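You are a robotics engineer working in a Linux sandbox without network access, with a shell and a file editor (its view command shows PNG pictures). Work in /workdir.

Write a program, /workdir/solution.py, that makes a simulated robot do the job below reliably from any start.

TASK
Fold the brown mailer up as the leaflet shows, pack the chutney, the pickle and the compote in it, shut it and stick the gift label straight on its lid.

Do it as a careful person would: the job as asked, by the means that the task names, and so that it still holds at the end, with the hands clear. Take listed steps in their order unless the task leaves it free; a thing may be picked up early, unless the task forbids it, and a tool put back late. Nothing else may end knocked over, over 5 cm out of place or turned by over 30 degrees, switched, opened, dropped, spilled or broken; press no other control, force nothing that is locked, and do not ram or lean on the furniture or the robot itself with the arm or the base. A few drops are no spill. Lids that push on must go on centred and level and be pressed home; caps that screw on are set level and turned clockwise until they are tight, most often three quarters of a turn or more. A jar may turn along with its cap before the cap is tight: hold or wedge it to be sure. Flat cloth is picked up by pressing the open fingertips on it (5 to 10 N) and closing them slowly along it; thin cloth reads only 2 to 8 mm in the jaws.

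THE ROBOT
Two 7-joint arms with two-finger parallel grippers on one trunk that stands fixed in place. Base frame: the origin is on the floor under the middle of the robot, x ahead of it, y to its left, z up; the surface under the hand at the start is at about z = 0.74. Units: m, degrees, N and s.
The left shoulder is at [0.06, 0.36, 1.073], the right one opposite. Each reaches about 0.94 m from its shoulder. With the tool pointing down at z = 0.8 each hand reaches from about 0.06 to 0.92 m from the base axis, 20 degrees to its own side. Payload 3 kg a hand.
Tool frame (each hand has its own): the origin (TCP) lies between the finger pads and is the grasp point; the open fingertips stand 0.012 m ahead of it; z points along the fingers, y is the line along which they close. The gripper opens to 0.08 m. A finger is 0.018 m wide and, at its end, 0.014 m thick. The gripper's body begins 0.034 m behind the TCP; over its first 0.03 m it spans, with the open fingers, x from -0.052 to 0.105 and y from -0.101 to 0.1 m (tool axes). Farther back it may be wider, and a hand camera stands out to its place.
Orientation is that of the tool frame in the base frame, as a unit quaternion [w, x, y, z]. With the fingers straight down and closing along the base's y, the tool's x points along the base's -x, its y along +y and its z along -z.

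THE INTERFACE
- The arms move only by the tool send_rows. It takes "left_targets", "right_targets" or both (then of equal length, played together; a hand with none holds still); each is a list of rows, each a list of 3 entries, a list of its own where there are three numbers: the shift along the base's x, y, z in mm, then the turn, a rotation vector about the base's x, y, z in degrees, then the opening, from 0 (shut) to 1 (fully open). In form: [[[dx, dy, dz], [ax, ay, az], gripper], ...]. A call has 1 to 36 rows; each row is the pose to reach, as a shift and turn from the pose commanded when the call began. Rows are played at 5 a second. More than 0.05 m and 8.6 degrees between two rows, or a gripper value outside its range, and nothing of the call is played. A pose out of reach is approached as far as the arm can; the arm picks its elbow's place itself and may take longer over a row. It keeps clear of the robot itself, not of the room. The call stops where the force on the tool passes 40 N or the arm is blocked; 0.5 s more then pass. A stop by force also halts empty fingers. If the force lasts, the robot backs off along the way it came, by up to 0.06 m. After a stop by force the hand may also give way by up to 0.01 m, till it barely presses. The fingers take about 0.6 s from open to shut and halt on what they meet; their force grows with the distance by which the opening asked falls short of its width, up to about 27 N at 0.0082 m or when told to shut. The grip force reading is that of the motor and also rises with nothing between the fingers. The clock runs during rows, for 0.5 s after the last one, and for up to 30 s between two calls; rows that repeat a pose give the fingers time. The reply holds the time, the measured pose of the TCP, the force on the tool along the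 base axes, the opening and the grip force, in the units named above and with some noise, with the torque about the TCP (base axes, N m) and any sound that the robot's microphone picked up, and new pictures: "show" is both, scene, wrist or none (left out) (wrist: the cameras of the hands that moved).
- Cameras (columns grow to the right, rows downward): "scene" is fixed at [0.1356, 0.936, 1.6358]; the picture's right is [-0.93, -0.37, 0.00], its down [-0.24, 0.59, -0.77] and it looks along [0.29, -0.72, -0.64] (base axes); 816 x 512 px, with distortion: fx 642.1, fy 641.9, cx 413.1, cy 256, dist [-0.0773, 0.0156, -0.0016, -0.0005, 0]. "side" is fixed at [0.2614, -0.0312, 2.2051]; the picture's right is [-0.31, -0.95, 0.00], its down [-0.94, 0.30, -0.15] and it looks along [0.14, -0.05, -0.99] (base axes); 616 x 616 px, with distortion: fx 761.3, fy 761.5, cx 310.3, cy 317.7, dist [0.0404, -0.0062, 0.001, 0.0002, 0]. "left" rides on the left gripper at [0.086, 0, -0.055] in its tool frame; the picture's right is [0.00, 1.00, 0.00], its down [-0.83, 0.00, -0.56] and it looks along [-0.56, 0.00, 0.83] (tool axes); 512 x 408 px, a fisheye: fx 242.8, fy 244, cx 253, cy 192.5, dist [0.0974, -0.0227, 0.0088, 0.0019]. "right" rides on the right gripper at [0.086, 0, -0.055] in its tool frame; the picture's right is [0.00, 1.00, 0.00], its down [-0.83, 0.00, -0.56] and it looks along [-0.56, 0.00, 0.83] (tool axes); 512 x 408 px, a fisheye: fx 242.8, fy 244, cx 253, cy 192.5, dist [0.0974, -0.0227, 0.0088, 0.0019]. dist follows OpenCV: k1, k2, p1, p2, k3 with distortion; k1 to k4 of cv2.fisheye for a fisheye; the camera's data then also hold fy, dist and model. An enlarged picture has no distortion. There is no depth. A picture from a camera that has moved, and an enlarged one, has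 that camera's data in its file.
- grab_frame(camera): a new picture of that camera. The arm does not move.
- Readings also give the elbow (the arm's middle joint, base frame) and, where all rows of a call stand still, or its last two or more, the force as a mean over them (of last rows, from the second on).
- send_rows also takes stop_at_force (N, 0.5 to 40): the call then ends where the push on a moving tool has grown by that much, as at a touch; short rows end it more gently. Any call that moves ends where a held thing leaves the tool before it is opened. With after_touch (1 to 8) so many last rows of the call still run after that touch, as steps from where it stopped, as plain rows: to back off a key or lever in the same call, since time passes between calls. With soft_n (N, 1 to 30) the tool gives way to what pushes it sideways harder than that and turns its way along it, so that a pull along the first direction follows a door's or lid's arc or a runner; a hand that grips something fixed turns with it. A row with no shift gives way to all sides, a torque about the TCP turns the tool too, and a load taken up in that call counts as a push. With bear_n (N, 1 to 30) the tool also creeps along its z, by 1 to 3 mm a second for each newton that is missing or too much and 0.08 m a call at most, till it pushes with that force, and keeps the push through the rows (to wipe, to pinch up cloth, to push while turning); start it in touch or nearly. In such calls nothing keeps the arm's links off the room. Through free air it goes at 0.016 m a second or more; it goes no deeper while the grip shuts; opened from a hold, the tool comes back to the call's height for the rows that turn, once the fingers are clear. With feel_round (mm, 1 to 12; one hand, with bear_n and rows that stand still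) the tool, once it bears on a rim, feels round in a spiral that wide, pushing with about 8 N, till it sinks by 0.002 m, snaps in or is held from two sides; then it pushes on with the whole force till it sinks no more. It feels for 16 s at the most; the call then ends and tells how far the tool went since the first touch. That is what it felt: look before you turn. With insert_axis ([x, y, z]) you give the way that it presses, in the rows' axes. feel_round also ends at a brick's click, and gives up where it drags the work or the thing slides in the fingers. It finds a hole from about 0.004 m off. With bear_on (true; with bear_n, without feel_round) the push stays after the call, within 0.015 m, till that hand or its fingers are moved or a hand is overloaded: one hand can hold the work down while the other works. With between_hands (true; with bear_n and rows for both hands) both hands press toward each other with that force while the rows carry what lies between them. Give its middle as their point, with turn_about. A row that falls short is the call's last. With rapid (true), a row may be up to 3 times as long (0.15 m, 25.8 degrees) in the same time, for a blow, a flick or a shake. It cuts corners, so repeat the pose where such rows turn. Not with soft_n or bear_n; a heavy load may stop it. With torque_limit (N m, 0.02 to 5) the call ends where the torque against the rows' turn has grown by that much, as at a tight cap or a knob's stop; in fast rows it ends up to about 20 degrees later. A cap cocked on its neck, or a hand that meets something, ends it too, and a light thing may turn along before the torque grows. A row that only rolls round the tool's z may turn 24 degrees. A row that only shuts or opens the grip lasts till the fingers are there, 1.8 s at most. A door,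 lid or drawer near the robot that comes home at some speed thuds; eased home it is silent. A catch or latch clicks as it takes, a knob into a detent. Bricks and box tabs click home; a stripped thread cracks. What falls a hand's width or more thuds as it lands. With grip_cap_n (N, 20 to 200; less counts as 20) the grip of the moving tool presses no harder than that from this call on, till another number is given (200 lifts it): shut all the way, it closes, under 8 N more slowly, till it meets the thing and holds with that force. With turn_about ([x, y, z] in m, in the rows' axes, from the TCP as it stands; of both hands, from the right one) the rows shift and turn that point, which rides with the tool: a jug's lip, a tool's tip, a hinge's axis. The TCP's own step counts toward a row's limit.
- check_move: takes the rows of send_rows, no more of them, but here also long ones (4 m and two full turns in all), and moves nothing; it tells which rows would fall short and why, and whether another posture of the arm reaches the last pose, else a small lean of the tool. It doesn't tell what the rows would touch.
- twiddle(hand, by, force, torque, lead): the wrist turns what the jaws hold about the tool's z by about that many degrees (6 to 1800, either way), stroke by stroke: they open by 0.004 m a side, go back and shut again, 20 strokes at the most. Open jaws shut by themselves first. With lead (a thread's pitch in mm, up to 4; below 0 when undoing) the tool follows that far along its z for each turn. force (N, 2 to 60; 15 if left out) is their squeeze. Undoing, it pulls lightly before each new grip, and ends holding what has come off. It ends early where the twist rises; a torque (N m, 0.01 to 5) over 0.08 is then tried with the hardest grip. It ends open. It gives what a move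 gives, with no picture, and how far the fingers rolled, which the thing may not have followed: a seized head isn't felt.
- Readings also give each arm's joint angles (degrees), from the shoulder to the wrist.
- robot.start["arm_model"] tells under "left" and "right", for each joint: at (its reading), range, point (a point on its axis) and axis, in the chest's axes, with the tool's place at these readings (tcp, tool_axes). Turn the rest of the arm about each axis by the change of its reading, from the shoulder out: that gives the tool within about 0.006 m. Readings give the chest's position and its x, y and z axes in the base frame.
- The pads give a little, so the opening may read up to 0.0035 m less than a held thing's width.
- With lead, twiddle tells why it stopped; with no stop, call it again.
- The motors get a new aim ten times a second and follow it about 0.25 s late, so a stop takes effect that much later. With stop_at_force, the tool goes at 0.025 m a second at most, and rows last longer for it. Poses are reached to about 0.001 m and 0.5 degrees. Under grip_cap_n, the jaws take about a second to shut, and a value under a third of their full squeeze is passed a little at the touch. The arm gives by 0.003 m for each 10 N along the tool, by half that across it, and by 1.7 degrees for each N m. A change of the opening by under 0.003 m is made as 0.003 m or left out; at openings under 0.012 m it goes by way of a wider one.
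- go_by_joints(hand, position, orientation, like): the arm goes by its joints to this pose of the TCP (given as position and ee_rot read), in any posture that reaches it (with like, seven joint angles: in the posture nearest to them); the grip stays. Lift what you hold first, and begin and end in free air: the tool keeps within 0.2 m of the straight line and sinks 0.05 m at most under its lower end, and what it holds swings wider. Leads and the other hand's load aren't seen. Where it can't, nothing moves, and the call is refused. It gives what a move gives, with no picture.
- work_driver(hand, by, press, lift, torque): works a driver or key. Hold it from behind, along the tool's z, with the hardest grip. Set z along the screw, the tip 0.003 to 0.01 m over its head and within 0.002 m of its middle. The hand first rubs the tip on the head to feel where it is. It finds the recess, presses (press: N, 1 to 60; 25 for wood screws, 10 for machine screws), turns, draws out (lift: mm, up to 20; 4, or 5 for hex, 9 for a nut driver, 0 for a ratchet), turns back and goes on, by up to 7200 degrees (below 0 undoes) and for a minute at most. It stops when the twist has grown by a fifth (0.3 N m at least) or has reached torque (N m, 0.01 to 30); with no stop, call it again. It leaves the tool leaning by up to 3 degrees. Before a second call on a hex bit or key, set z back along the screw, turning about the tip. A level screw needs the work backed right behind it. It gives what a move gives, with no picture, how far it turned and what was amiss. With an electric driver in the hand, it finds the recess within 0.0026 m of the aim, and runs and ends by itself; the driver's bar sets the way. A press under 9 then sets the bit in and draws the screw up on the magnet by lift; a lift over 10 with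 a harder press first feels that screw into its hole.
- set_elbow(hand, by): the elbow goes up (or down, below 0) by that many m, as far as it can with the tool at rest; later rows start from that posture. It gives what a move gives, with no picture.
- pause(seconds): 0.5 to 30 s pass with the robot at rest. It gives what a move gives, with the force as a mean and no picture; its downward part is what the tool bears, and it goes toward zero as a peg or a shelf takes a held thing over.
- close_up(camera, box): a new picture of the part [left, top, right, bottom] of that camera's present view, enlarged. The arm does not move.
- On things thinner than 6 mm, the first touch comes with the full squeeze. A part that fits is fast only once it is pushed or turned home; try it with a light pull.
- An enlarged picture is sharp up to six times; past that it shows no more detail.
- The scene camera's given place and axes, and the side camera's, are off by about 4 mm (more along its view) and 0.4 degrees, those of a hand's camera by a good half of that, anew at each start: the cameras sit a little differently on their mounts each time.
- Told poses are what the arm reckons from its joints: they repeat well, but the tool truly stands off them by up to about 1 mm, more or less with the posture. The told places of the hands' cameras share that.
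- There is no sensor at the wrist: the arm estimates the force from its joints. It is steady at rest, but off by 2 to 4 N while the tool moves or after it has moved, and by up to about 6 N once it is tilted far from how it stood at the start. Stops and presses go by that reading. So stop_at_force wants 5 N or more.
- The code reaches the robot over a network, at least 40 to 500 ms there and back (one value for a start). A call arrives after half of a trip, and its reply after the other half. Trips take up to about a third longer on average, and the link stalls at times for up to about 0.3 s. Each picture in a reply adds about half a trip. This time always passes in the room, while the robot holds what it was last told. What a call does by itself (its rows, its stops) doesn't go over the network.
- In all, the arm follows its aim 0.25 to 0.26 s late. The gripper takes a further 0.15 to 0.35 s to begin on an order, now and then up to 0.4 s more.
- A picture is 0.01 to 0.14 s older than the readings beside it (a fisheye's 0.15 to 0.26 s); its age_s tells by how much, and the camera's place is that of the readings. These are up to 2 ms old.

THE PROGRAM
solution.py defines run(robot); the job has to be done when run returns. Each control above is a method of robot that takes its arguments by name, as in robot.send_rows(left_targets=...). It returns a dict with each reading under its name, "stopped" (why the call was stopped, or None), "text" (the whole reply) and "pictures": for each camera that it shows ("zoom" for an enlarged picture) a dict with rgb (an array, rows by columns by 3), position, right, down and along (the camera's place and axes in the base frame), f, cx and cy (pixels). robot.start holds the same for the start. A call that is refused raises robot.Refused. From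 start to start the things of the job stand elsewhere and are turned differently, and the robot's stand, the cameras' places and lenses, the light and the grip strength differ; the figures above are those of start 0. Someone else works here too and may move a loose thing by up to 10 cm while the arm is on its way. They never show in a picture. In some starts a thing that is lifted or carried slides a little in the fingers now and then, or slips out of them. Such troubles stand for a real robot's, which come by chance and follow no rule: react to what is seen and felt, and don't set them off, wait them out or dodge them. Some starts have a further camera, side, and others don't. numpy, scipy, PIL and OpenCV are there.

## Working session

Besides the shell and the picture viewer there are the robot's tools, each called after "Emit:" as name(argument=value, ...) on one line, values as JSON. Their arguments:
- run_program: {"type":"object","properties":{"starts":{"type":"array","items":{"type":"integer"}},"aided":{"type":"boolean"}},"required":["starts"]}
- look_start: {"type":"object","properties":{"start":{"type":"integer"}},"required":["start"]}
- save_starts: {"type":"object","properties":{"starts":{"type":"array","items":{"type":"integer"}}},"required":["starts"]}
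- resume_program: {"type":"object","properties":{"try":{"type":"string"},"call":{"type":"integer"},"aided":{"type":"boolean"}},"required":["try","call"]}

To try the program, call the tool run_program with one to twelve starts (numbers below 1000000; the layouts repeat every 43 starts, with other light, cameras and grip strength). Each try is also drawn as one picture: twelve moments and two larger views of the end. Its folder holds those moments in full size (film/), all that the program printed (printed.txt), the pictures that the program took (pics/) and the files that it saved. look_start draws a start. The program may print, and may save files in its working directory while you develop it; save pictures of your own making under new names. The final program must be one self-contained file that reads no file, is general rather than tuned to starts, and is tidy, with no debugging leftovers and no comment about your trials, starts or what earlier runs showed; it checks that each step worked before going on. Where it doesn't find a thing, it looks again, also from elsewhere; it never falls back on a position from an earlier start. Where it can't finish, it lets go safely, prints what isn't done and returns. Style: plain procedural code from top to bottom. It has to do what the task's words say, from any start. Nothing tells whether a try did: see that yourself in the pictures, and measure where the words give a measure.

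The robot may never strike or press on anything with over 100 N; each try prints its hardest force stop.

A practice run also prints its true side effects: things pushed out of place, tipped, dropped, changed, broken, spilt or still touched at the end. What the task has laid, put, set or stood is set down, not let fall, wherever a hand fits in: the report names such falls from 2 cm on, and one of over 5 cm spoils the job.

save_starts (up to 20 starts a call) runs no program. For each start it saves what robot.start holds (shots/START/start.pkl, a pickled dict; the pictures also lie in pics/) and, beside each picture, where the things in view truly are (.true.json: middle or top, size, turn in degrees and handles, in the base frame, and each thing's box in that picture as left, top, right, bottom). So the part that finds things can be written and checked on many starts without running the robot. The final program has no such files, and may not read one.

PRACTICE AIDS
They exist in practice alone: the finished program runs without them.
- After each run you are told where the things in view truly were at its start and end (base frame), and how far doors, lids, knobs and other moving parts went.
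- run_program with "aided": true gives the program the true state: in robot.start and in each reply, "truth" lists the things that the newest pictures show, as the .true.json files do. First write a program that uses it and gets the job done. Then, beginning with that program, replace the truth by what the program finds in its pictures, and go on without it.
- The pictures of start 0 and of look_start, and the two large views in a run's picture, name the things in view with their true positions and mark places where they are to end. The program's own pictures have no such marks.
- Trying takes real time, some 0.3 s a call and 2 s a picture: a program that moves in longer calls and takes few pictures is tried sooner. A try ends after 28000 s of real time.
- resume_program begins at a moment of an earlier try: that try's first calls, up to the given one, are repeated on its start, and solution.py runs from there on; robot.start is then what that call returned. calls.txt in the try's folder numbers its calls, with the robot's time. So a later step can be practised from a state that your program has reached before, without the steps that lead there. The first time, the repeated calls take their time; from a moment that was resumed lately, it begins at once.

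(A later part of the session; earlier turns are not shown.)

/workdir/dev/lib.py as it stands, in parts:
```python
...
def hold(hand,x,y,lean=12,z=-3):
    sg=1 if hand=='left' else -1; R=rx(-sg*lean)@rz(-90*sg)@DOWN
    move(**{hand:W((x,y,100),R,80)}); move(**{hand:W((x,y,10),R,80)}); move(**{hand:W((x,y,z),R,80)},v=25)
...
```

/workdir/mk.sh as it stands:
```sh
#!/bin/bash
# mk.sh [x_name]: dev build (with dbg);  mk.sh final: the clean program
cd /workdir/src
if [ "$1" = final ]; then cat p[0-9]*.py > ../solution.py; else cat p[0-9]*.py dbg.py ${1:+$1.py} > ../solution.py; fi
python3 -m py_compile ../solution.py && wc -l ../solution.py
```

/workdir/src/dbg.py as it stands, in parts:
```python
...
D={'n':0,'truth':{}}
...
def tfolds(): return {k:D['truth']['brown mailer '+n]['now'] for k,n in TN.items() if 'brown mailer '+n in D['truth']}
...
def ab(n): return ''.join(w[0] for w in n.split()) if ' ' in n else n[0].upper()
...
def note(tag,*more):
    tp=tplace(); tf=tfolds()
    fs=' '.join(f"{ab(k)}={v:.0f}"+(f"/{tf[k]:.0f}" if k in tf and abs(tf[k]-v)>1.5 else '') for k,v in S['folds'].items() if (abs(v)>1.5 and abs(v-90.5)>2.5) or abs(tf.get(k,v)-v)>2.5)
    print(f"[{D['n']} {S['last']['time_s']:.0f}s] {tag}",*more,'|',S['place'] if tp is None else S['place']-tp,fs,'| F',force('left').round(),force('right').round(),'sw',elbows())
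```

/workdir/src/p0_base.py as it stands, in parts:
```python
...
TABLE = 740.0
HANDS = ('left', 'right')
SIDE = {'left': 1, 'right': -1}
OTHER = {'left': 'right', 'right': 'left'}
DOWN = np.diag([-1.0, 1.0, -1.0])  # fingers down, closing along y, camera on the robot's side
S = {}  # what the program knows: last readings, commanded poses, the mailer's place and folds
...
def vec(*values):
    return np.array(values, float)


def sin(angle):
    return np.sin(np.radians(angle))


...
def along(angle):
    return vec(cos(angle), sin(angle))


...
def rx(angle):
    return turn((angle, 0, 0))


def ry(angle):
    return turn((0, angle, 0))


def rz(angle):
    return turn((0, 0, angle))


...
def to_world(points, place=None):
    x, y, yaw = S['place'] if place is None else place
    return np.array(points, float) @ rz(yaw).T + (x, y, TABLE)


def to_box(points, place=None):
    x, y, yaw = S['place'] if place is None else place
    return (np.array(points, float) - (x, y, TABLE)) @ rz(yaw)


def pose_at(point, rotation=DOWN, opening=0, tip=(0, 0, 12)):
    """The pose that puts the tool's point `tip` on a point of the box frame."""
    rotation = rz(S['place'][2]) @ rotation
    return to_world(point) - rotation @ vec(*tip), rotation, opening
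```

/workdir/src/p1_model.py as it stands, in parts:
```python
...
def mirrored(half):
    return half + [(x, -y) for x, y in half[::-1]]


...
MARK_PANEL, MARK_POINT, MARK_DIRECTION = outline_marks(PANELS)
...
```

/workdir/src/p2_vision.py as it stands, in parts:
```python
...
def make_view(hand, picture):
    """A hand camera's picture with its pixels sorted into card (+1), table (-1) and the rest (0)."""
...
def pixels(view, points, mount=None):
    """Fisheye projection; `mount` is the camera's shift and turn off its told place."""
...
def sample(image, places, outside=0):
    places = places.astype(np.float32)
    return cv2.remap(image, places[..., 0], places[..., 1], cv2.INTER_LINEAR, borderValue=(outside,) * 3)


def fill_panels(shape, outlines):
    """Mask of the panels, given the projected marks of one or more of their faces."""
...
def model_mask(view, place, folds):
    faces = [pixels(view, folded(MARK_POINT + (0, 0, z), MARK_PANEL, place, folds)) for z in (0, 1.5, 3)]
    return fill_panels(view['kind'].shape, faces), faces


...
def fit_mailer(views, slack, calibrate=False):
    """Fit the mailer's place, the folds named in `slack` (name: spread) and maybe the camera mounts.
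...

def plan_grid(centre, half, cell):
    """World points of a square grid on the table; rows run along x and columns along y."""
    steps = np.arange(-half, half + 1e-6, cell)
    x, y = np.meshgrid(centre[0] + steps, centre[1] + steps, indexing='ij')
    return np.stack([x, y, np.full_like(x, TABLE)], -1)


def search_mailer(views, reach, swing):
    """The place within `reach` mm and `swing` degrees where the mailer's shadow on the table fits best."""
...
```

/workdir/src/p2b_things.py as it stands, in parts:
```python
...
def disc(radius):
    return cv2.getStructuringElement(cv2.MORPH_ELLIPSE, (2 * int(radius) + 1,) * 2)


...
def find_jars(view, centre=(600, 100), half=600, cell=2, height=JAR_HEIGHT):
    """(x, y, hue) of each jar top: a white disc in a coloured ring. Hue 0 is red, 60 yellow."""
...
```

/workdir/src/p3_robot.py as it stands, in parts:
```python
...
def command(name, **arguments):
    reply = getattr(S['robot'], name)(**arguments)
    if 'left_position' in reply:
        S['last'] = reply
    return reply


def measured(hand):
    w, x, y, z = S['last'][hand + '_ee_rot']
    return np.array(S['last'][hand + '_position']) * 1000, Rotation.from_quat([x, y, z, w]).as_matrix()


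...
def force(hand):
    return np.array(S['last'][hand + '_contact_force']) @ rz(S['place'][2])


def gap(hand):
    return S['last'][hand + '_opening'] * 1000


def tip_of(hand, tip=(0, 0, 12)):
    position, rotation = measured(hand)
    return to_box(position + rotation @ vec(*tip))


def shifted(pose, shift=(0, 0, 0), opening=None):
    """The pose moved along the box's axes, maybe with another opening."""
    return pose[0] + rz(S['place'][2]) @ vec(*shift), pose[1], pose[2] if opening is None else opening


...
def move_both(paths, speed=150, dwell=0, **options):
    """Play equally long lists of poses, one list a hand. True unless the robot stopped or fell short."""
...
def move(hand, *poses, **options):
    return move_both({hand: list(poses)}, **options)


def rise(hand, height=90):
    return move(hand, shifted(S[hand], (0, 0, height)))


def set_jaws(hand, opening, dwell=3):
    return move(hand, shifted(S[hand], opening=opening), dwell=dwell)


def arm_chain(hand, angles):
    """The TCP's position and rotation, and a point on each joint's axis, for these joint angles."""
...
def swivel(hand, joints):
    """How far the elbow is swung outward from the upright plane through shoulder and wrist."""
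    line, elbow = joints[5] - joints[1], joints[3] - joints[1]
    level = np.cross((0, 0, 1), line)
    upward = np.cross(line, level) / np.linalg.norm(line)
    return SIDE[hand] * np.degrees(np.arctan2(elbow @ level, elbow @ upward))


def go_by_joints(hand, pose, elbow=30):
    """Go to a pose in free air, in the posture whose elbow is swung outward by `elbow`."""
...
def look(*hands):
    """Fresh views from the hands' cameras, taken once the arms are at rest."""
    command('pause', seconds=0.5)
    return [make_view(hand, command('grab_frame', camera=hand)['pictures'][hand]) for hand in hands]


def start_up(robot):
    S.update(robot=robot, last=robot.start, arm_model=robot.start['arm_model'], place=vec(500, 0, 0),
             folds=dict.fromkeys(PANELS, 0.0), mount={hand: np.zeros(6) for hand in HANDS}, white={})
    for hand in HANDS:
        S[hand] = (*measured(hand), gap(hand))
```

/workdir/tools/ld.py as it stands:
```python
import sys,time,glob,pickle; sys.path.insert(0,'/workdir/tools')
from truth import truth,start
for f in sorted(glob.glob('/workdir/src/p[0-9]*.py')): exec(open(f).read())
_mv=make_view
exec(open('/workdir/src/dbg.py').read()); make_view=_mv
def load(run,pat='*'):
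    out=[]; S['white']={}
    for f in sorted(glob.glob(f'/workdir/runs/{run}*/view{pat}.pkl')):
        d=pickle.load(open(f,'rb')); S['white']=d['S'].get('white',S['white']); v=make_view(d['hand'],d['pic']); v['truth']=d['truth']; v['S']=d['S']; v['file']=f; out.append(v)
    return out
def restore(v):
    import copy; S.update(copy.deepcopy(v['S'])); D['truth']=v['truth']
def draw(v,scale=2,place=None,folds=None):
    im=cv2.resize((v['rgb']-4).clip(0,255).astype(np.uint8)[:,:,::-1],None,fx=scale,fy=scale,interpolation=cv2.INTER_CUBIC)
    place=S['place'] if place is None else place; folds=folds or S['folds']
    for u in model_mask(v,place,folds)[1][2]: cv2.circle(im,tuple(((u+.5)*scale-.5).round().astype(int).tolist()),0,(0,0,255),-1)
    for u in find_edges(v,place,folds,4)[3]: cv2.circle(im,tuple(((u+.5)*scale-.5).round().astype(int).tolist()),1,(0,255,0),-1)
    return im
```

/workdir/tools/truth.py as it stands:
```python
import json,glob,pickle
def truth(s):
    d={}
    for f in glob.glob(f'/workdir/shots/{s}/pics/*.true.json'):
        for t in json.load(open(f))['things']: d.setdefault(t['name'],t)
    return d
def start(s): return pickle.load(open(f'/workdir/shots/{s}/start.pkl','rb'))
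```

```bash
cd /workdir; cat > src/p4_place.py <<'E'
# ---------------------------------------------------------------- surveying the table

MAP_CENTRE, MAP_HALF, MAP_CELL = (600, 0), 850, 5
SURVEY = ((430, 260, 15), (570, 280, 0), (520, 170, 5), (500, 420, 10), (640, 380, 5), (640, 180, 10))


def agreed(sightings, count):
    """The `count` places that most sightings agree on, each seen at least twice."""
    places = []
    while sightings and len(places) < count:
        groups = [[other for other in sightings if np.linalg.norm(other[:2] - one[:2]) < 16] for one in sightings]
        group = max(groups[::-1], key=len)
        if len(group) < 2:
            break
        places.append(np.median(group, 0))
        sightings = [one for one in sightings if np.linalg.norm(one[:2] - places[-1][:2]) > 40]
    return places


def view_from(x, y, tilt):
    move_both({hand: [(vec(x, side * y, TABLE + 340), ry(tilt) @ DOWN, 80)] for hand, side in SIDE.items()},
              speed=220)
    return look(*HANDS)


def calibrate_cameras():
    """Look at the flat blank with the hands turned two ways, which shows how their cameras sit."""
    for _ in range(3):
        x, y, _ = S['place']
        views = []
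        for height, yaw in ((280, 0), (280, 90), (140, 90), (140, 0)):
            move_both({hand: [(vec(max(x, 430), y + side * 165, TABLE + height), rz(-side * yaw) @ DOWN, 80)]
                       for hand, side in SIDE.items()}, speed=220)
            views += look(*HANDS)
        S['place'] = search_mailer(views[-2:], 120, 45)
        S['place'], _, S['mount'], _, share = fit_mailer(views, {}, calibrate=True)
        if share > 0.85:
            return views
        S['mount'] = {hand: np.zeros(6) for hand in HANDS}
    raise RuntimeError('the mailer is not found')


def survey():
    """Find the mailer, the jars and the label, and map the free part of the table."""
    views = [make_view(hand, S['last']['pictures'][hand]) for hand in HANDS]
    views += view_from(*SURVEY[0]) + view_from(*SURVEY[1])
    S['place'] = search_mailer(views, 320, 90)
    close_views = calibrate_cameras()
    for further in SURVEY[2:] + (None,):
        jars = agreed([jar for view in views for jar in find_jars(view)], 3)
        label = agreed([label for label in map(find_label, views) if label is not None], 1)
        if len(jars) == 3 and label:
            break
        if further is None:
            raise RuntimeError('a jar or the label is not found')
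        views += view_from(*further)
    S['jars'] = dict(zip(('compote', 'chutney', 'pickle'), sorted(jars, key=lambda jar: jar[2])))
    S['label'] = label[0]
    map_table(views + close_views)


def map_cells(points):
    """Column and row in the table's map."""
    return (points[..., 1::-1] - MAP_CENTRE[::-1] + MAP_HALF) / MAP_CELL


def map_table(views):
    """Maps of the distance to what stands fixed on the table, and of the distance from its edge."""
    grid = plan_grid(MAP_CENTRE, MAP_HALF, MAP_CELL)
    bare = np.zeros(grid.shape[:2], np.uint8)
    for view in views:
        places = pixels(view, grid)
        lit = sample(view['rgb'], places)[..., 2] > 0.25 * view['white'][2]
        bare |= (sample(view['kind'], places) < -0.5) & lit & (places[..., 1] < 245)  # clear of the fingers
    patches = cv2.findContours(cv2.morphologyEx(bare, cv2.MORPH_OPEN, disc(8)), cv2.RETR_EXTERNAL,
                               cv2.CHAIN_APPROX_SIMPLE)[0]
    corners = np.vstack([patch for patch in patches if cv2.contourArea(patch) * MAP_CELL ** 2 > 200 ** 2])
    top = cv2.fillPoly(bare * 0, [cv2.convexHull(corners)], 1)
    blank = map_cells(to_world(MARK_POINT))
    loose = cv2.dilate(fill_panels(bare.shape, [blank]), disc(1))
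    for jar in S['jars'].values():
        cv2.circle(loose, map_cells(jar).round().astype(int), 9, 1, -1)
    fixed = cv2.morphologyEx(top & (1 - (bare | loose)), cv2.MORPH_OPEN, disc(4))
    feeder = to_world([(x, y, 0) for x, y in mirrored([(-57, 40), (-34, 60), (86, 60)])], S['label'])
    cv2.fillPoly(fixed, [map_cells(feeder).round().astype(np.int32)], 1)
    S['clearance'] = cv2.distanceTransform(1 - fixed, cv2.DIST_L2, 5) * MAP_CELL
    S['inland'] = (cv2.distanceTransform(top, cv2.DIST_L2, 5)
                   - cv2.distanceTransform(1 - top, cv2.DIST_L2, 5)) * MAP_CELL


def shortfall(name, points, wanted):
    """By how much each row of world points fails to keep the wanted distance in this map."""
    return np.maximum(wanted - sample(S[name], map_cells(points)), 0).max(-1)


def rectangle(x_low, x_high, y_low, y_high):
    return [(x, y, 0) for x in np.linspace(x_low, x_high, 12) for y in np.linspace(y_low, y_high, 12)]


def placing_trouble(places):
    """How far the flat blank at these places comes too near an obstacle or hangs over the table's edge."""
    return (shortfall('clearance', np.array([to_world(MARK_POINT[::3], place) for place in places]), 20)
            + shortfall('inland', np.array([to_world(rectangle(-67, 67, -177, 177), place) for place in places]), 15))


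def choose_workplace():
    """A place square to the robot with room for both hands round the blank and for the jars on its left."""
    places = np.array([(x, y, 0) for x in range(380, 541, 10) for y in range(-150, 281, 10)], float)
    hands = rectangle(-140, 110, -400, 345) + rectangle(-200, 145, -260, 260) + rectangle(145, 250, 0, 220)
    trouble = (placing_trouble(places) + shortfall('clearance', np.array([to_world(hands, p) for p in places]), 15)
               + shortfall('inland', np.array([to_world([(200, 320, 0)], place) for place in places]), 45))
    return places[np.argmin(trouble + ((places[:, 0] - 470) / 35) ** 2 + (places[:, 1] / 150) ** 2)]


def plan_slide(goal):
    """Places by which the blank slides to the goal without brushing anything."""
    def route(via):
        return np.vstack([np.linspace(S['place'], via, 7), np.linspace(via, goal, 7)[1:]])

    def cost(places):
        return placing_trouble(places).sum() + 0.1 * np.linalg.norm(np.diff(places, axis=0) * (1, 1, 3), axis=1).sum()

    return min((route((S['place'] + goal) / 2 + (x, y, (goal - S['place'])[2] * part))
                for x in (0, -30, 30, -60) for y in (0, -50, 50) for part in (0, -0.5, 0.5)), key=cost)


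def in_the_way(points, route):
    """Whether jars at these points would hinder the blank on its route or the left hand at the route's end."""
    x, y, _ = to_box(points, route[-1]).T
    swept = np.vstack([to_world(MARK_POINT[::4], place) for place in route])
    near = np.array([np.linalg.norm(swept - point, axis=1).min() < 55 for point in points])
    return near | (y < 385) & (x < 145) | (y < 295) & (x < 310)


def parking_spot(name, route):
    spots = to_world([(x, y, 0) for x in range(-40, 400, 15) for y in range(300, 560, 15)], route[-1])
    others = np.array([jar[:2] for other, jar in S['jars'].items() if other != name])
    crowding = np.maximum(90 - np.linalg.norm(spots[:, None, :2] - others, axis=2).min(1), 0)
    trouble = (100 * in_the_way(spots, route) + crowding + shortfall('clearance', spots[:, None], 80)
               + shortfall('inland', spots[:, None], 55))
    return spots[np.argmin(10 * trouble + np.linalg.norm(spots - to_world((120, 330, 0), route[-1]), axis=1))]


E
cat > tools/v7.py <<'E'
exec(open('/workdir/tools/ld.py').read())
def pic():
    o=np.zeros(S['inland'].shape+(3,),np.uint8); o[S['inland']>0]=(120,80,40); o[S['clearance']<1]=(255,255,255)
    t0=time.time(); goal=choose_workplace(); route=plan_slide(goal); t1=time.time()
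    for pl,c in ((route[0],(0,120,200)),(route[6],(0,80,80)),(goal,(0,255,0))):
        for u in map_cells(to_world(MARK_POINT,pl)).round().astype(int): o[u[1],u[0]]=c
    for n in JARS:
        j=S['jars'][n]; cv2.circle(o,map_cells(j).round().astype(int),5,(0,255,255),-1)
        if in_the_way(vec(*j[:2],TABLE)[None],route)[0]:
            S['jars'][n]=vec(*parking_spot(n,route)[:2],j[2]); cv2.circle(o,map_cells(S['jars'][n]).round().astype(int),5,(0,0,255),-1)
    print(goal,placing_trouble(route).round(),'%.1f'%(t1-t0),'%.1f'%(time.time()-t1))
    return o[::-1,::-1][70:260]
if __name__=='__main__':
  ims=[]
  for s in (20,16,35,41):
    vs=load(f'069_start{s}')[:10]; restore(vs[-1]); S['place'],_,S['mount'],n,sh=fit_mailer(vs,{},True)
    jars=agreed([j for v in vs[:4] for j in find_jars(v)],3); lab=agreed([l for l in map(find_label,vs) if l is not None],1); print(s,jars,lab)
    S['jars']=dict(zip(JARS,jars)); S['label']=lab[0]; map_table(vs); ims.append(pic())
  cv2.imwrite('/workdir/view/a.png',cv2.resize(np.vstack([np.hstack(ims[:2]),np.hstack(ims[2:])]),None,fx=2,fy=2))
E
python3 tools/v7.py
```

```text
20 [array([545.3, 313.5,  58.2]), array([636.4, 378. ,  21.9])] [array([ 498.1, -278.3,    8.1])]Traceback (most recent call last):
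  File "/workdir/tools/v7.py", line 18, in <module>
    S['jars']=dict(zip(JARS,jars)); S['label']=lab[0]; map_table(vs); ims.append(pic())
                                                                                 ~~~^^
  File "/workdir/tools/v7.py", line 8, in pic
    j=S['jars'][n]; cv2.circle(o,map_cells(j).round().astype(int),5,(0,255,255),-1)
      ~~~~~~~~~^^^
KeyError: 'compote'
```

View /workdir/view/a.png

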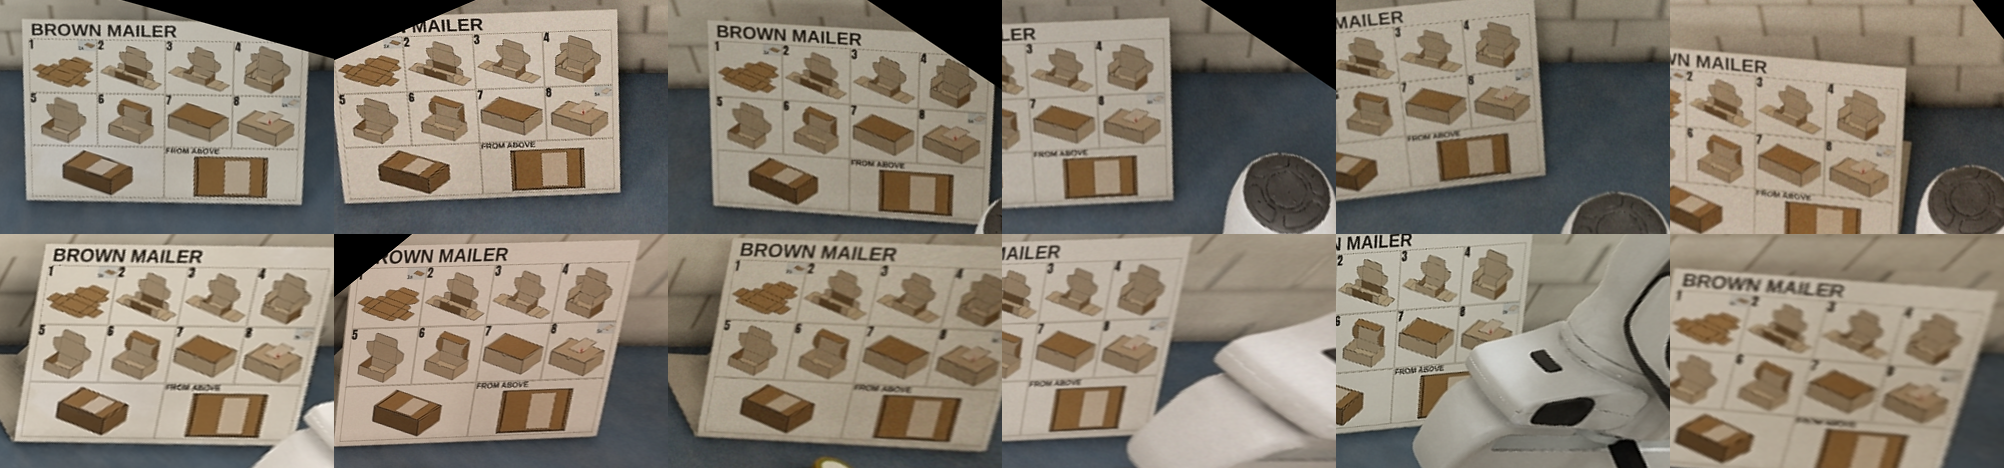

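```bash
cd /workdir; python3 - <<'E'
p='src/p4_place.py'; s=open(p).read()
s=s.replace("SURVEY = ((430, 260, 15), (570, 280, 0), (520, 170, 5), (500, 420, 10), (640, 380, 5), (640, 180, 10))","SURVEY = ((430, 200, 15), (450, 350, 20), (570, 280, 0),  # x, y and tilt of the hands; the first three always\n          (520, 170, 15), (500, 430, 15), (640, 380, 5), (640, 180, 10))")
s=s.replace("    views += view_from(*SURVEY[0]) + view_from(*SURVEY[1])\n","    views += [view for spot in SURVEY[:3] for view in view_from(*spot)]\n").replace("SURVEY[2:]","SURVEY[3:]")
open(p,'w').write(s)
E
sed -i 's/for v in vs\[:4\] for j/for v in vs+vs[:1] for j/' tools/v7.py; python3 tools/v7.py
```

```text
20 [array([545.3, 313.5,  58.2]), array([333.8, 340.3,  35.7]), array([636.5, 378. ,  22.8])] [array([ 498.1, -278.3,    8.1])]
[410. 200.   0.] [9. 0. 0. 0. 0. 0. 0. 0. 0. 0. 0. 0. 0.] 0.3 0.3
16 [array([524.6,  89.6,  61.2]), array([329. , 217.9,  35.5]), array([623.2, 233.3,  18.3])] [array([ 658.7, -448.6,   14.5])]
[ 400. -130.    0.] [0. 0. 0. 0. 0. 0. 0. 0. 0. 0. 0. 0. 0.] 0.3 0.2
35 [array([570.6, 210.6,  59.7]), array([659.5, 200.4,  18. ]), array([434. , 217.6,  42.2])] [array([ 658.7, -455.4,  -29.1])]
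[470.   0.   0.] [20.  2.  0.  0.  0.  0.  0.  0.  0.  0.  0.  0.  0.] 0.3 0.3
41 [array([627.1, 167.8,  18.4]), array([718.2, 178.1,  33.1]), array([490.3, 249.6,  57.2])] [array([ 825.5, -474.1,  -35.5])]
[490.   0.   0.] [0. 0. 0. 0. 0. 0. 0. 0. 0. 0. 0. 0. 0.] 0.4 0.3
```

View /workdir/view/a.png

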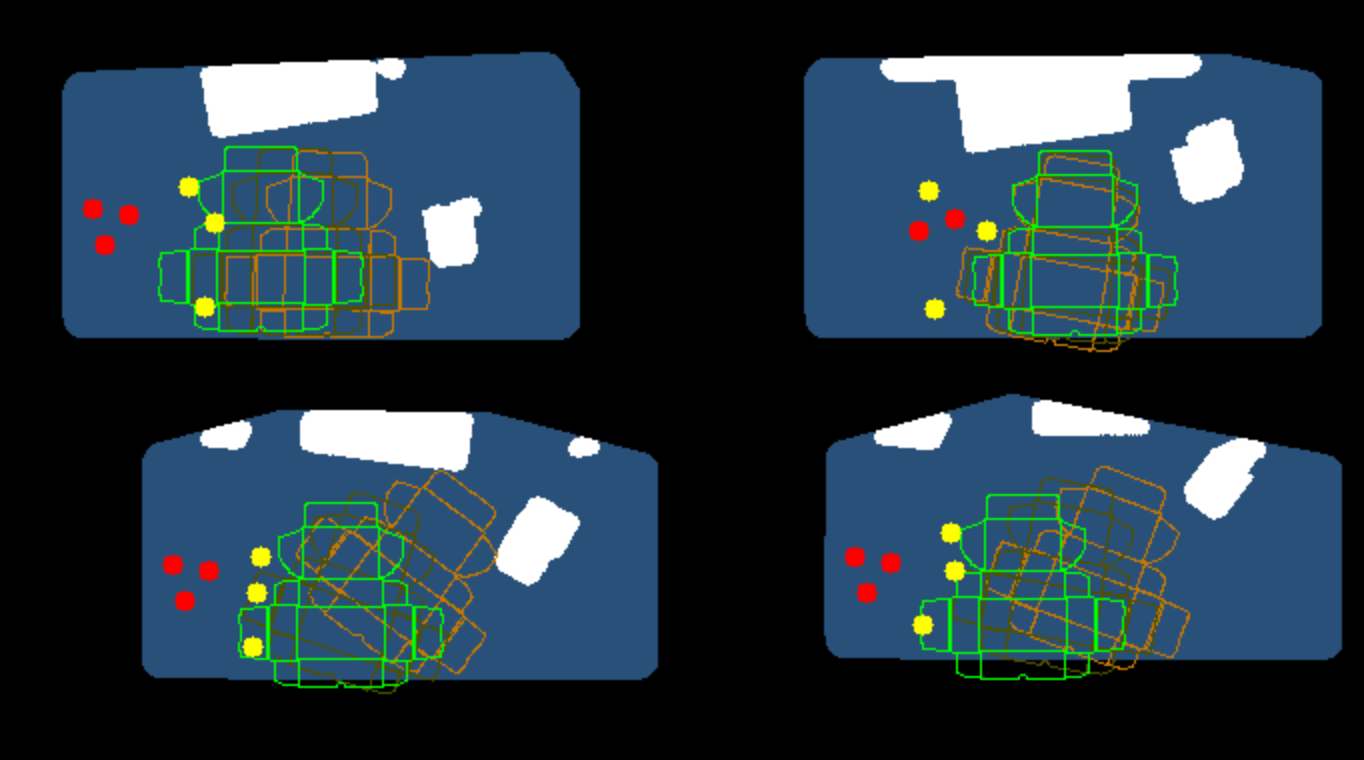

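```bash
cd /workdir; python3 - <<'E'
p='src/p2_vision.py'; s=open(p).read()
s=s.replace('''def plan_grid(centre''','''def scan_fold(views, name):
    """The angle of one fold at which the model covers most card and least table."""
    def cover(angle):
        return sum((model_mask(view, S['place'], {**S['folds'], name: angle})[0] * view['kind']).sum()
                   for view in views) - 0.5 * abs(angle - S['folds'][name])

    return max(np.r_[S['folds'][name], 0:126:9], key=cover)


def plan_grid(centre''')
open(p,'w').write(s)
p='src/p3_robot.py'; s=open(p).read()
s=s.replace('''def start_up(robot):''','''def raise_elbow(hand):
    """Rows can let the elbow sink toward the robot's middle or far out; this brings it back up."""
    if not -20 < swivel(hand, arm_chain(hand, S['last'][hand + '_joint angles'])[2]) < 60:
        command('set_elbow', hand=hand, by=0.3)


def hover(hand, pose, height=140):
    """Go up, then across to above the pose, with the TCP at least this high over the table."""
    position, rotation, opening = S[hand]
    level = max(TABLE + height, pose[0][2])
    arrived = move(hand, (vec(*position[:2], max(level, position[2])), rotation, opening),
                   (vec(*pose[0][:2], level), pose[1], pose[2]), speed=220)
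    raise_elbow(hand)
    return arrived


def press_down(hand, newtons):
    """Lower the hand till it bears on what is under it with this force."""
    for _ in range(6):
        missing = newtons - (force(hand)[2] - S['unloaded'][hand])
        if abs(missing) < 3:
            return
        move(hand, shifted(S[hand], (0, 0, -np.clip(missing / 3.2, -5, 5))), speed=12)


def touch_down(hand, pose, newtons):
    """From just above a surface, bear on it at this pose."""
    S['unloaded'][hand] = force(hand)[2]
    move(hand, shifted(pose, (0, 0, -newtons / 5)), speed=15)
    press_down(hand, newtons)


def observe(hands, *doubtful):
    """Look at the mailer and update its place and folds; those named may be far from what was expected."""
    for attempt in range(3):
        views = look(*hands)
        if attempt:
            S['place'] = search_mailer(views, 120, 30)
        for name in doubtful:
            S['folds'][name] = scan_fold(views, name)
        slack = {name: 3 for name, angle in S['folds'].items() if angle > 3}
        slack.update({name: 0.7 for name in S['locked']}, **dict.fromkeys(doubtful, 8))
        place, folds, _, count, share = fit_mailer(views, slack)
        S['fit'] = count, share
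        if count > 25 and share > 0.6:
            S['place'], S['folds'] = place, folds
            return
    raise RuntimeError('the mailer is lost from sight')


def start_up(robot):''').replace("white={})","white={},\n             unloaded={}, locked=[])")
open(p,'w').write(s)
E
cat > src/p5_clear.py <<'E'
# ---------------------------------------------------------------- making room

GRIP_HEIGHT = 30  # of the fingertips over a jar's foot


def jar_pose(place, height, yaw, opening):
    return vec(*place[:2], TABLE + height + 12), rz(yaw) @ DOWN, opening


def holds_jar():
    return abs(gap('left') - 2 * JAR_RADIUS) < 6


def spot_jars():
    """Update the jars' places from the left hand's camera; gives the names of those seen."""
    seen = find_jars(look('left')[0], S['left'][0], 240, 1)
    pairs = sorted((np.linalg.norm((jar - known) / (70, 70, 6)), name, number)
                   for name, known in S['jars'].items() for number, jar in enumerate(seen))
    matched = {}
    for distance, name, number in pairs:
        if distance < 3.5 and name not in matched and number not in matched.values():
            matched[name] = number
            S['jars'][name] = vec(*seen[number][:2], S['jars'][name][2])
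    return matched


def grip_yaw(name, place):
    """The hand's yaw, near the box's, that keeps the open fingers clear of the other jars."""
    def room(yaw):
        fingers = [place[:2] + along(yaw + 90) * reach for reach in (-47, 47)]
        return min([np.linalg.norm(finger - jar[:2]) for finger in fingers
                    for other, jar in S['jars'].items() if other != name] + [52]) - 0.03 * abs(yaw)

    return max(range(-75, 76, 15), key=room)


def pick_jar(name):
    """Take a jar by its sides with the left hand and lift it a little; gives the hand's yaw."""
    for shift in ((0, 0), (0, 0), (-70, 0), (0, 90), (70, 0), (0, 0), (0, -40), (0, 0)):
        aim = S['jars'][name][:2]
        yaw = grip_yaw(name, aim)
        hover('left', jar_pose(aim + shift, 130, yaw, 80))
        if name not in spot_jars() or np.linalg.norm(S['jars'][name][:2] - aim - shift) > 20:
            continue
        place = S['jars'][name]
        if move('left', jar_pose(place, 70, yaw, 80), jar_pose(place, GRIP_HEIGHT, yaw, 80), speed=100):
            set_jaws('left', 0)
            if holds_jar() and rise('left', 15) and holds_jar():
                return yaw
        set_jaws('left', 80)
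    raise RuntimeError(f'the {name} could not be picked up')


def set_jar_down(place, floor, yaw, opening):
    """Lower the held jar till it stands, and let go; False if it was lost before."""
    move('left', jar_pose(place, floor + GRIP_HEIGHT + 12, yaw, 0), speed=100)
    move('left', jar_pose(place, floor + GRIP_HEIGHT - 1, yaw, 0), speed=20)
    held = holds_jar()
    set_jaws('left', opening)
    return held


def park_jar(name, route):
    for _ in range(3):
        pick_jar(name)
        spot = parking_spot(name, route)
        yaw = grip_yaw(name, spot)
        hover('left', jar_pose(spot, 90, yaw, 0), 100)
        if not holds_jar():
            S['jars'][name][:2] = measured('left')[0][:2]
            continue
        S['jars'][name][:2] = spot[:2]
        if set_jar_down(spot, 0, yaw, 80):
            return
    raise RuntimeError(f'the {name} could not be moved aside')


def slide_blank(route):
    """Press a fingertip on each side wall and slide the blank along the route."""
    def tips(height):
        return {hand: [pose_at((0, side * 150, height))] for hand, side in SIDE.items()}

    move_both(tips(8))
    S['unloaded'] = {hand: force(hand)[2] for hand in HANDS}
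    move_both(tips(0), speed=15)
    for hand in HANDS:
        press_down(hand, 12)
    held = {hand: (to_box(S[hand][0]), rz(-S['place'][2]) @ S[hand][1]) for hand in HANDS}
    move_both({hand: [(to_world(point, place), rz(place[2]) @ rotation, 0) for place in route[1:]]
               for hand, (point, rotation) in held.items()}, speed=45)
    S['place'] = vec(*(measured('left')[0] + measured('right')[0])[:2] / 2, route[-1][2])


def view_blank():
    for poses in ({hand: [shifted(S[hand], (0, 0, max(TABLE + 150 - S[hand][0][2], 0)))] for hand in HANDS},
                  {hand: [pose_at((0, side * 150, 150))] for hand, side in SIDE.items()}):
        move_both(poses, speed=220)
    observe(HANDS)


def make_room():
    """Move the jars that are in the way, then slide the blank to where both hands can work on it."""
    goal = choose_workplace()
    for _ in range(8):
        route = plan_slide(goal)
        hindering = [name for name, jar in S['jars'].items() if in_the_way(vec(*jar[:2], TABLE)[None], route)[0]]
        if hindering:
            hover('right', (vec(450, -330, TABLE + 220), DOWN, 80))
            for name in hindering:
                park_jar(name, route)
        expected = S['place']
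        view_blank()
        if np.linalg.norm(S['place'] - expected) > 15:
            continue
        if (abs(S['place'] - goal) < (10, 12, 2.5)).all():
            return
        slide_blank(plan_slide(goal))
        view_blank()
    raise RuntimeError('the mailer could not be slid to a free place')


E
cat > src/p6_fold.py <<'E'
# ---------------------------------------------------------------- folding the tray

def finger_pose(hand, x, y, z, opening, lean=0, finger=1):
    """Put the inner face of the outer (1) or inner (-1) fingertip at a point; y and lean count outward."""
    side = SIDE[hand]
    return pose_at((x, side * y, z), rx(-side * lean) @ DOWN, opening, (0, finger * side * opening / 2, 12))


def underside(angle, length):
    """A point on the underside of a raised flap, outward and upward from its crease."""
    return vec(0, 1.5) + length * along(angle) + 1.5 * along(angle - 90)


def hold_flat(hand, y, lean):
    """Press the blank down with both open fingertips."""
    side = SIDE[hand]
    pose = pose_at((0, side * y, 3), rx(-side * lean) @ rz(-90 * side) @ DOWN, 80)
    hover(hand, pose)
    move(hand, shifted(pose, (0, 0, 7)))
    touch_down(hand, pose, 26)


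def lift_flap(hand, x, crease, length, bite):
    """Raise a flat flap by friction: a pad pushes on its edge and carries that up along its arc."""
    def pad(out, up, lean=3.5):
        return finger_pose(hand, x, crease + out, up, 80, lean)

    hover(hand, pad(length + 8, 7))
    move(hand, pad(length + 8, 7))
    if move(hand, pad(length + 6, 0.2), pad(length - bite, 0.2), speed=25):
        arc = [pad(*((length - bite) * along(angle) + (0, 0.2))) for angle in range(6, 67, 6)]
        move(hand, *arc, pad(*(length * along(66) + 6)), pad(length + 6, length * sin(66), 10))


def bend_flap(hand, x, crease, length, farthest, last_lean, last_opening):
    """Get a finger behind a raised flap and lay the flap over, so that it stays bent."""
    def pad(point, lean=20, opening=80):
        return finger_pose(hand, x, crease + point[0], point[1], opening, lean)

    def over(angle):
        return pad(underside(angle, np.interp(angle, (70, 110), (length - 12, 50))),
                   np.interp(angle, (70, 130), (20, last_lean)), np.interp(angle, (90, 130), (80, last_opening)))

    hover(hand, pad((length + 10, 9)))
    move(hand, pad((length + 10, 9)))
    scoop = [pad(underside(angle, length) - np.interp(angle, (20, 65), (17, 12)) * along(70))
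             for angle in np.arange(20, 66, 7.5)]
    if move(hand, *scoop, *map(over, [*range(75, farthest, 10), farthest]), dwell=1):
        move(hand, *map(over, range(farthest - 10, 70, -12)), pad((40, 60)))


def inspect(hand, x, y, **expected):
    """Look down on the mailer from above a point; the folds named should have come to these angles."""
    hover(hand, finger_pose(hand, x, y, 135, 80, finger=0))
    S['folds'].update(expected)
    observe([hand], *expected)


def crease_flaps(hand):
    """Stand this side's ears up and start its inner wall, while the other hand holds the blank."""
    for name, x, crease, length, enough in ((hand + ' back ear', 92, 105, 62, 80),
                                            (hand + ' front ear', -92, 105, 62, 80),
                                            (hand + ' inner', 0, 184.5, 66, 18)):
        for attempt in range(6):
            press_down(OTHER[hand], 26)
            if S['folds'][name] < 18:
                lift_flap(hand, x, crease, length, 4 + attempt % 3)
                inspect(hand, max(x, -40), crease + 40, **{name: 29})
            else:
                bend_flap(hand, x, crease, length, 178, 12, 30)
                inspect(hand, max(x, -40), crease + 60, **{name: 91})
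            if S['folds'][name] > enough:
                break
        else:
            raise RuntimeError(f'the {name} flap could not be creased')


def ear_pose(hand, way, wall, lean, opening, away=0):
    """Pinch pose on an upright ear of the back (way 1) or front (-1) wall, which is raised by `wall`."""
    out, up = vec(66.5, 1.5) + 50 * along(wall) + 42 * along(wall + 90) + away * along(90 - lean)
    return pose_at((way * out, SIDE[hand] * 105, up), ry(way * lean) @ DOWN, opening, (0, 0, 0))


def raise_wall(hand, name, lean, sweep, keep=False):
    """Pinch the wall's ear and turn with it. Unless told to keep it, ease it back and let go."""
    way, start = (1 if name == 'back' else -1), S['folds'][name]

    def pinch(wall, opening=0, away=0):
        return ear_pose(hand, way, wall, lean - (wall - start), opening, away)

    hover(hand, pinch(start, 40, 35))
    move(hand, pinch(start, 40, 35), pinch(start, 40))
    set_jaws(hand, 0, 4)
    raised = gap(hand) > 1.2 and move(hand, *map(pinch, np.linspace(start, start + sweep, 9)[1:]))
    if raised and keep:
        return True
    if raised:
        move(hand, *map(pinch, np.linspace(start + sweep, 0.565 * (start + sweep) - 6, 5)[1:]))
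    set_jaws(hand, 40, 2)
    move(hand, (S[hand][0] - 45 * S[hand][1][:, 2], S[hand][1], 40))
    return False


def crease_front_wall():
    for _ in range(3):
        press_down('left', 26)
        sweep = 86 - S['folds']['front']
        raise_wall('right', 'front', 0.4 * sweep, sweep)
        inspect('right', -40, 175, front=39)
        if S['folds']['front'] > 32:
            return
    raise RuntimeError('the front wall could not be creased')


def stand_back_wall():
    """Raise the back wall in strokes, as the hand can turn only so far; the last one keeps hold."""
    for _ in range(6):
        press_down('right', 26)
        start = S['folds']['back']
        if start < 22:
            raise_wall('left', 'back', 50 + start / 8, 56)
        elif raise_wall('left', 'back', 56, 95 - start, keep=True):
            S['folds']['back'] = 91
            return
        hover('left', finger_pose('left', 20, 280, 135, 80, finger=0))
        S['folds']['back'] = 0.565 * (start + 52) - 12
        observe(HANDS, 'back', 'lid')
    raise RuntimeError('the back wall could not be raised')


def prong_pose(x, z, opening=55):
    """The right hand's fingers lie across the right ears; (x, z) is the front finger's lower inner edge."""
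    return pose_at((x, -105, z), rx(78) @ rz(-90) @ DOWN, opening, (-9.5, -opening / 2, 3))


def front_ear_top(wall):
    """Where a finger lying on the front ear's upper corner touches it."""
    def edge(part):
        out, up = (64 - 13.5 * part) * along(wall) + (37.5 + 24.5 * part) * along(wall + 90)
        return vec(-66.5 - out, 1.5 + up)

    return edge(0.32) if wall < 61 else edge(0) + (9, 0)


def hold_both_walls():
    """Drag the front wall up by its ear with one finger; the other finger lands on the back ear."""
    inspect('right', -40, 200, front=S['folds']['front'])
    start = S['folds']['front']
    above = prong_pose(*front_ear_top(start) + (0, 25))
    go_by_joints('right', shifted(above, (0, -70, 110)), 10)
    move('right', shifted(above, (0, 0, 30)), above)
    move('right', prong_pose(*front_ear_top(start) - (0, 5.5)), speed=30)
    move('right', *(prong_pose(*front_ear_top(wall) - (0, 5.5)) for wall in np.linspace(start, 90, 9)[1:]), speed=60)
    move('right', prong_pose(*front_ear_top(90) + (5, -6.5), 47), dwell=3)
    set_jaws('left', 40)
    rise('left', 70)
    inspect('left', -20, 270, front=91, back=91)
    if min(S['folds']['front'], S['folds']['back']) < 85:
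        raise RuntimeError('the front and back walls do not stay up')


def side_wall_point(outer, inner, length):
    """A point on the inner wall, given the directions of the outer and the inner wall."""
    return (vec(108.5, 1.5) + 69 * along(outer) + 7 * along(outer + 0.13 * (inner - outer))
            + length * along(inner))


def raise_side_wall(hand):
    """Pinch the upright inner wall and carry it up, which creases the outer wall."""
    def pinch(outer, opening=0):
        lean = np.interp(outer, (0, 40), (4, -10))
        return finger_pose(hand, 0, *side_wall_point(outer, 90 - lean, 44), opening, lean, 0)

    hover(hand, pinch(0, 50))
    move(hand, pinch(0, 50))
    set_jaws(hand, 0, 4)
    if gap(hand) > 1.2:
        move(hand, *map(pinch, [*np.linspace(0, 88, 8)[1:], 75, 60, 45]))
    set_jaws(hand, 50, 2)


def roll_in(hand):
    """With one finger behind the inner wall and one on the ridge, roll the wall over the ears."""
    def behind(outer, inner, length):
        return side_wall_point(outer, inner, length) + 1.5 * along(inner - 90)

    def claw(outer, inner, length):
        point = behind(outer, inner, length)
        span = vec(108.5, 0) + underside(outer, 73) - point
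        lean = max(0, np.degrees(np.arcsin(10 / np.linalg.norm(span)) - np.arctan2(span[1], span[0])))
        return finger_pose(hand, 0, *point, span @ along(-lean), lean, -1)

    ready = finger_pose(hand, 0, 195, 100, 66, 40, -1)
    hover(hand, ready)
    return (move(hand, ready, *(finger_pose(hand, 0, *behind(44, inner, 50), 66, 40, -1)
                                for inner in (100, 115, 130, 146)), claw(48, 148, 48), dwell=2)
            and move(hand, claw(65, 158, 48), claw(80, 170, 48), claw(88, 185, 48))
            and move(hand, claw(90, 205, 46), claw(90, 225, 46), claw(90, 243, 50), speed=60))


def latch(hand):
    """Press the ridge down with the palm while a finger keeps the tabs over their slots."""
    def astride(y, z, opening):
        return finger_pose(hand, 0, y, z, opening, finger=0)

    move(hand, astride(100, 34, 22), astride(102, 34, 18), astride(104, 34, 14), speed=15, dwell=3)
    move(hand, astride(105, 34, 60), dwell=2)
    move(hand, astride(121, 33, 60), astride(121, 24, 56), speed=25)
    move(hand, *(astride(121, 23, opening) for opening in (50, 45, 40, 36, 32)))
    for opening in (28, 24, 20, 16):
        move(hand, astride(121, 22, opening), dwell=2)
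        if S['last'][hand + '_grasp_force'] > 6:
            break
    clicks = 0
    for y, z, speed in ((120, 17, 20), (119, 8, 40)):
        pressed = move(hand, astride(y, z, opening), speed=speed, dwell=1)
        clicks += S['heard'].count('click')
        if clicks > 1 or not pressed:
            break
    move(hand, astride(tip_of(hand)[1] * SIDE[hand], 31, 44), dwell=2)
    rise(hand, 80)
    return clicks > 1


def fold_side(hand):
    outer, ridge, inner = (hand + ' ' + name for name in ('outer', 'ridge', 'inner'))
    bend_flap(hand, 0, 184.5, 66, 150, 25, 80)
    inspect(hand, -20, 270, **{inner: 72})
    raise_side_wall(hand)
    inspect(hand, -20, 270, **{outer: 40, inner: 55})
    if not (roll_in(hand) and latch(hand)):
        raise RuntimeError(f'the {hand} wall did not latch')
    S['locked'] += [outer, ridge, inner, hand + ' front ear', hand + ' back ear', 'front', 'back']
    S['folds'].update(dict.fromkeys(S['locked'], 90))


def hold_left_ridge():
    def palm(y, z):
        return pose_at((0, y, z), rx(-12) @ DOWN, 80, (0, -30, -35))

    hover('left', palm(107, 82), 150)
    move('left', palm(107, 82))
    move('left', palm(114, 76), speed=25)
    touch_down('left', palm(114, 72), 14)


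def crease_blank():
    for hand, y, lean in (('left', 215, 12), ('right', 160, 18)):
        hover(hand, finger_pose(hand, 0, 200, 135, 80, finger=0))
        hold_flat(OTHER[hand], y, lean)
        observe([hand])
        crease_flaps(hand)
    crease_front_wall()


def stand_walls():
    hover('left', finger_pose('left', 0, 200, 135, 80, finger=0))
    hold_flat('right', 160, 18)
    observe(['left'])
    stand_back_wall()
    hold_both_walls()


def fold_left():
    fold_side('left')
    move('right', shifted(S['right'], (0, 0, 15), 60), shifted(S['right'], (0, -70, 130), 60))
    go_by_joints('right', finger_pose('right', -20, 270, 170, 80, finger=0))
    observe(['right'])


def fold_right():
    hold_left_ridge()
    observe(['right'])
    fold_side('right')
    inspect('left', -20, 270)


E
cat > src/p9_run.py <<'E'
STEPS = [survey, make_room, crease_blank, stand_walls, fold_left, fold_right]


def run(robot):
    start_up(robot)
    for step in STEPS:
        step()
E
cat >> src/dbg.py <<'E'
import builtins, copy, traceback, functools
LOG=open('log.txt','w')
def print(*a,**k): builtins.print(*a,**k,file=LOG,flush=True)
def traced(name,extra=lambda r:''):
    f=globals()[name]
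    def g(*a,**k):
        r=f(*a,**k); note(name,*[x for x in a if isinstance(x,(str,list,tuple))][:3],extra(r)); return r
    g.__name__=name; globals()[name]=g
_fit=fit_mailer
def fit_mailer(*a,**k):
    r=_fit(*a,**k)
    if r[4]<0.8: print('   fit',r[3],round(r[4],2),r[0])
    return r
for _n in ('pick_jar','set_jar_down','slide_blank','hold_flat','lift_flap','bend_flap','raise_wall','hold_both_walls','raise_side_wall','roll_in','latch','hold_left_ridge','go_by_joints','choose_workplace'): traced(_n,lambda r:'' if r is None else r)
traced('observe',lambda r:'%d %.2f'%S['fit'])
for _n in globals().get('TRACE',()): traced(_n)
_mb=move_both
def move_both(paths,**k):
    r=_mb(paths,**k)
    if D.get('verbose') or not r:
        tf=tfolds(); print('    mv',D['n'],*[f"{h[0]}{tip_of(h)} g{gap(h):.1f} F{force(h).round()}" for h in paths],' '.join(f'{ab(k)}={v:.0f}' for k,v in tf.items() if abs(v)>1.5 and abs(v-90.5)>2.5))
    return r
def run(robot):
    first=0
    if robot.start['time_s']>0:
        best=(1e9,)
        for f in sorted(glob.glob('/workdir/runs/*/stage*.pkl')):
            d=pickle.load(open(f,'rb')); l=d['S']['last']
            e=abs(l['time_s']-robot.start['time_s'])*.3+sum(1000*np.linalg.norm(np.subtract(l[h+'_position'],robot.start[h+'_position'])) for h in HANDS)
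            if e<=best[0]: best=(e,f,d)
        builtins.print('resume',best[:2]); S.update(best[2]['S'],robot=robot,last=robot.start); first=best[2]['i']; D['n']=best[2]['n']
    else: start_up(robot)
    try:
        for i,step in list(enumerate(STEPS))[first:]:
            pickle.dump({'i':i,'n':D['n'],'S':{k:({a:b for a,b in v.items() if a!='pictures'} if k=='last' else v) for k,v in S.items() if k!='robot'}},open(f'stage{i}.pkl','wb'))
            print('== STAGE',i,step.__name__,'after call',D['n']); step()
        builtins.print('DONE')
    except Exception as e:
        print(traceback.format_exc()); builtins.print('FAILED in',step.__name__,repr(e)[:200])
    for c in ('scene','side'):
        try: cv2.imwrite(f'end_{c}.png',command('grab_frame',camera=c)['pictures'][c]['rgb'][:,:,::-1])
        except Exception: pass
    note('end')
E
sed -i 's/^LOG=open.*/LOG=open("log.txt","w") if "OFFLINE" not in globals() else None/' src/dbg.py; sed -i 's/^_mv=make_view/OFFLINE=1; _mv=make_view/' tools/ld.py
./mk.sh
```

```text
1171 ../solution.py
```

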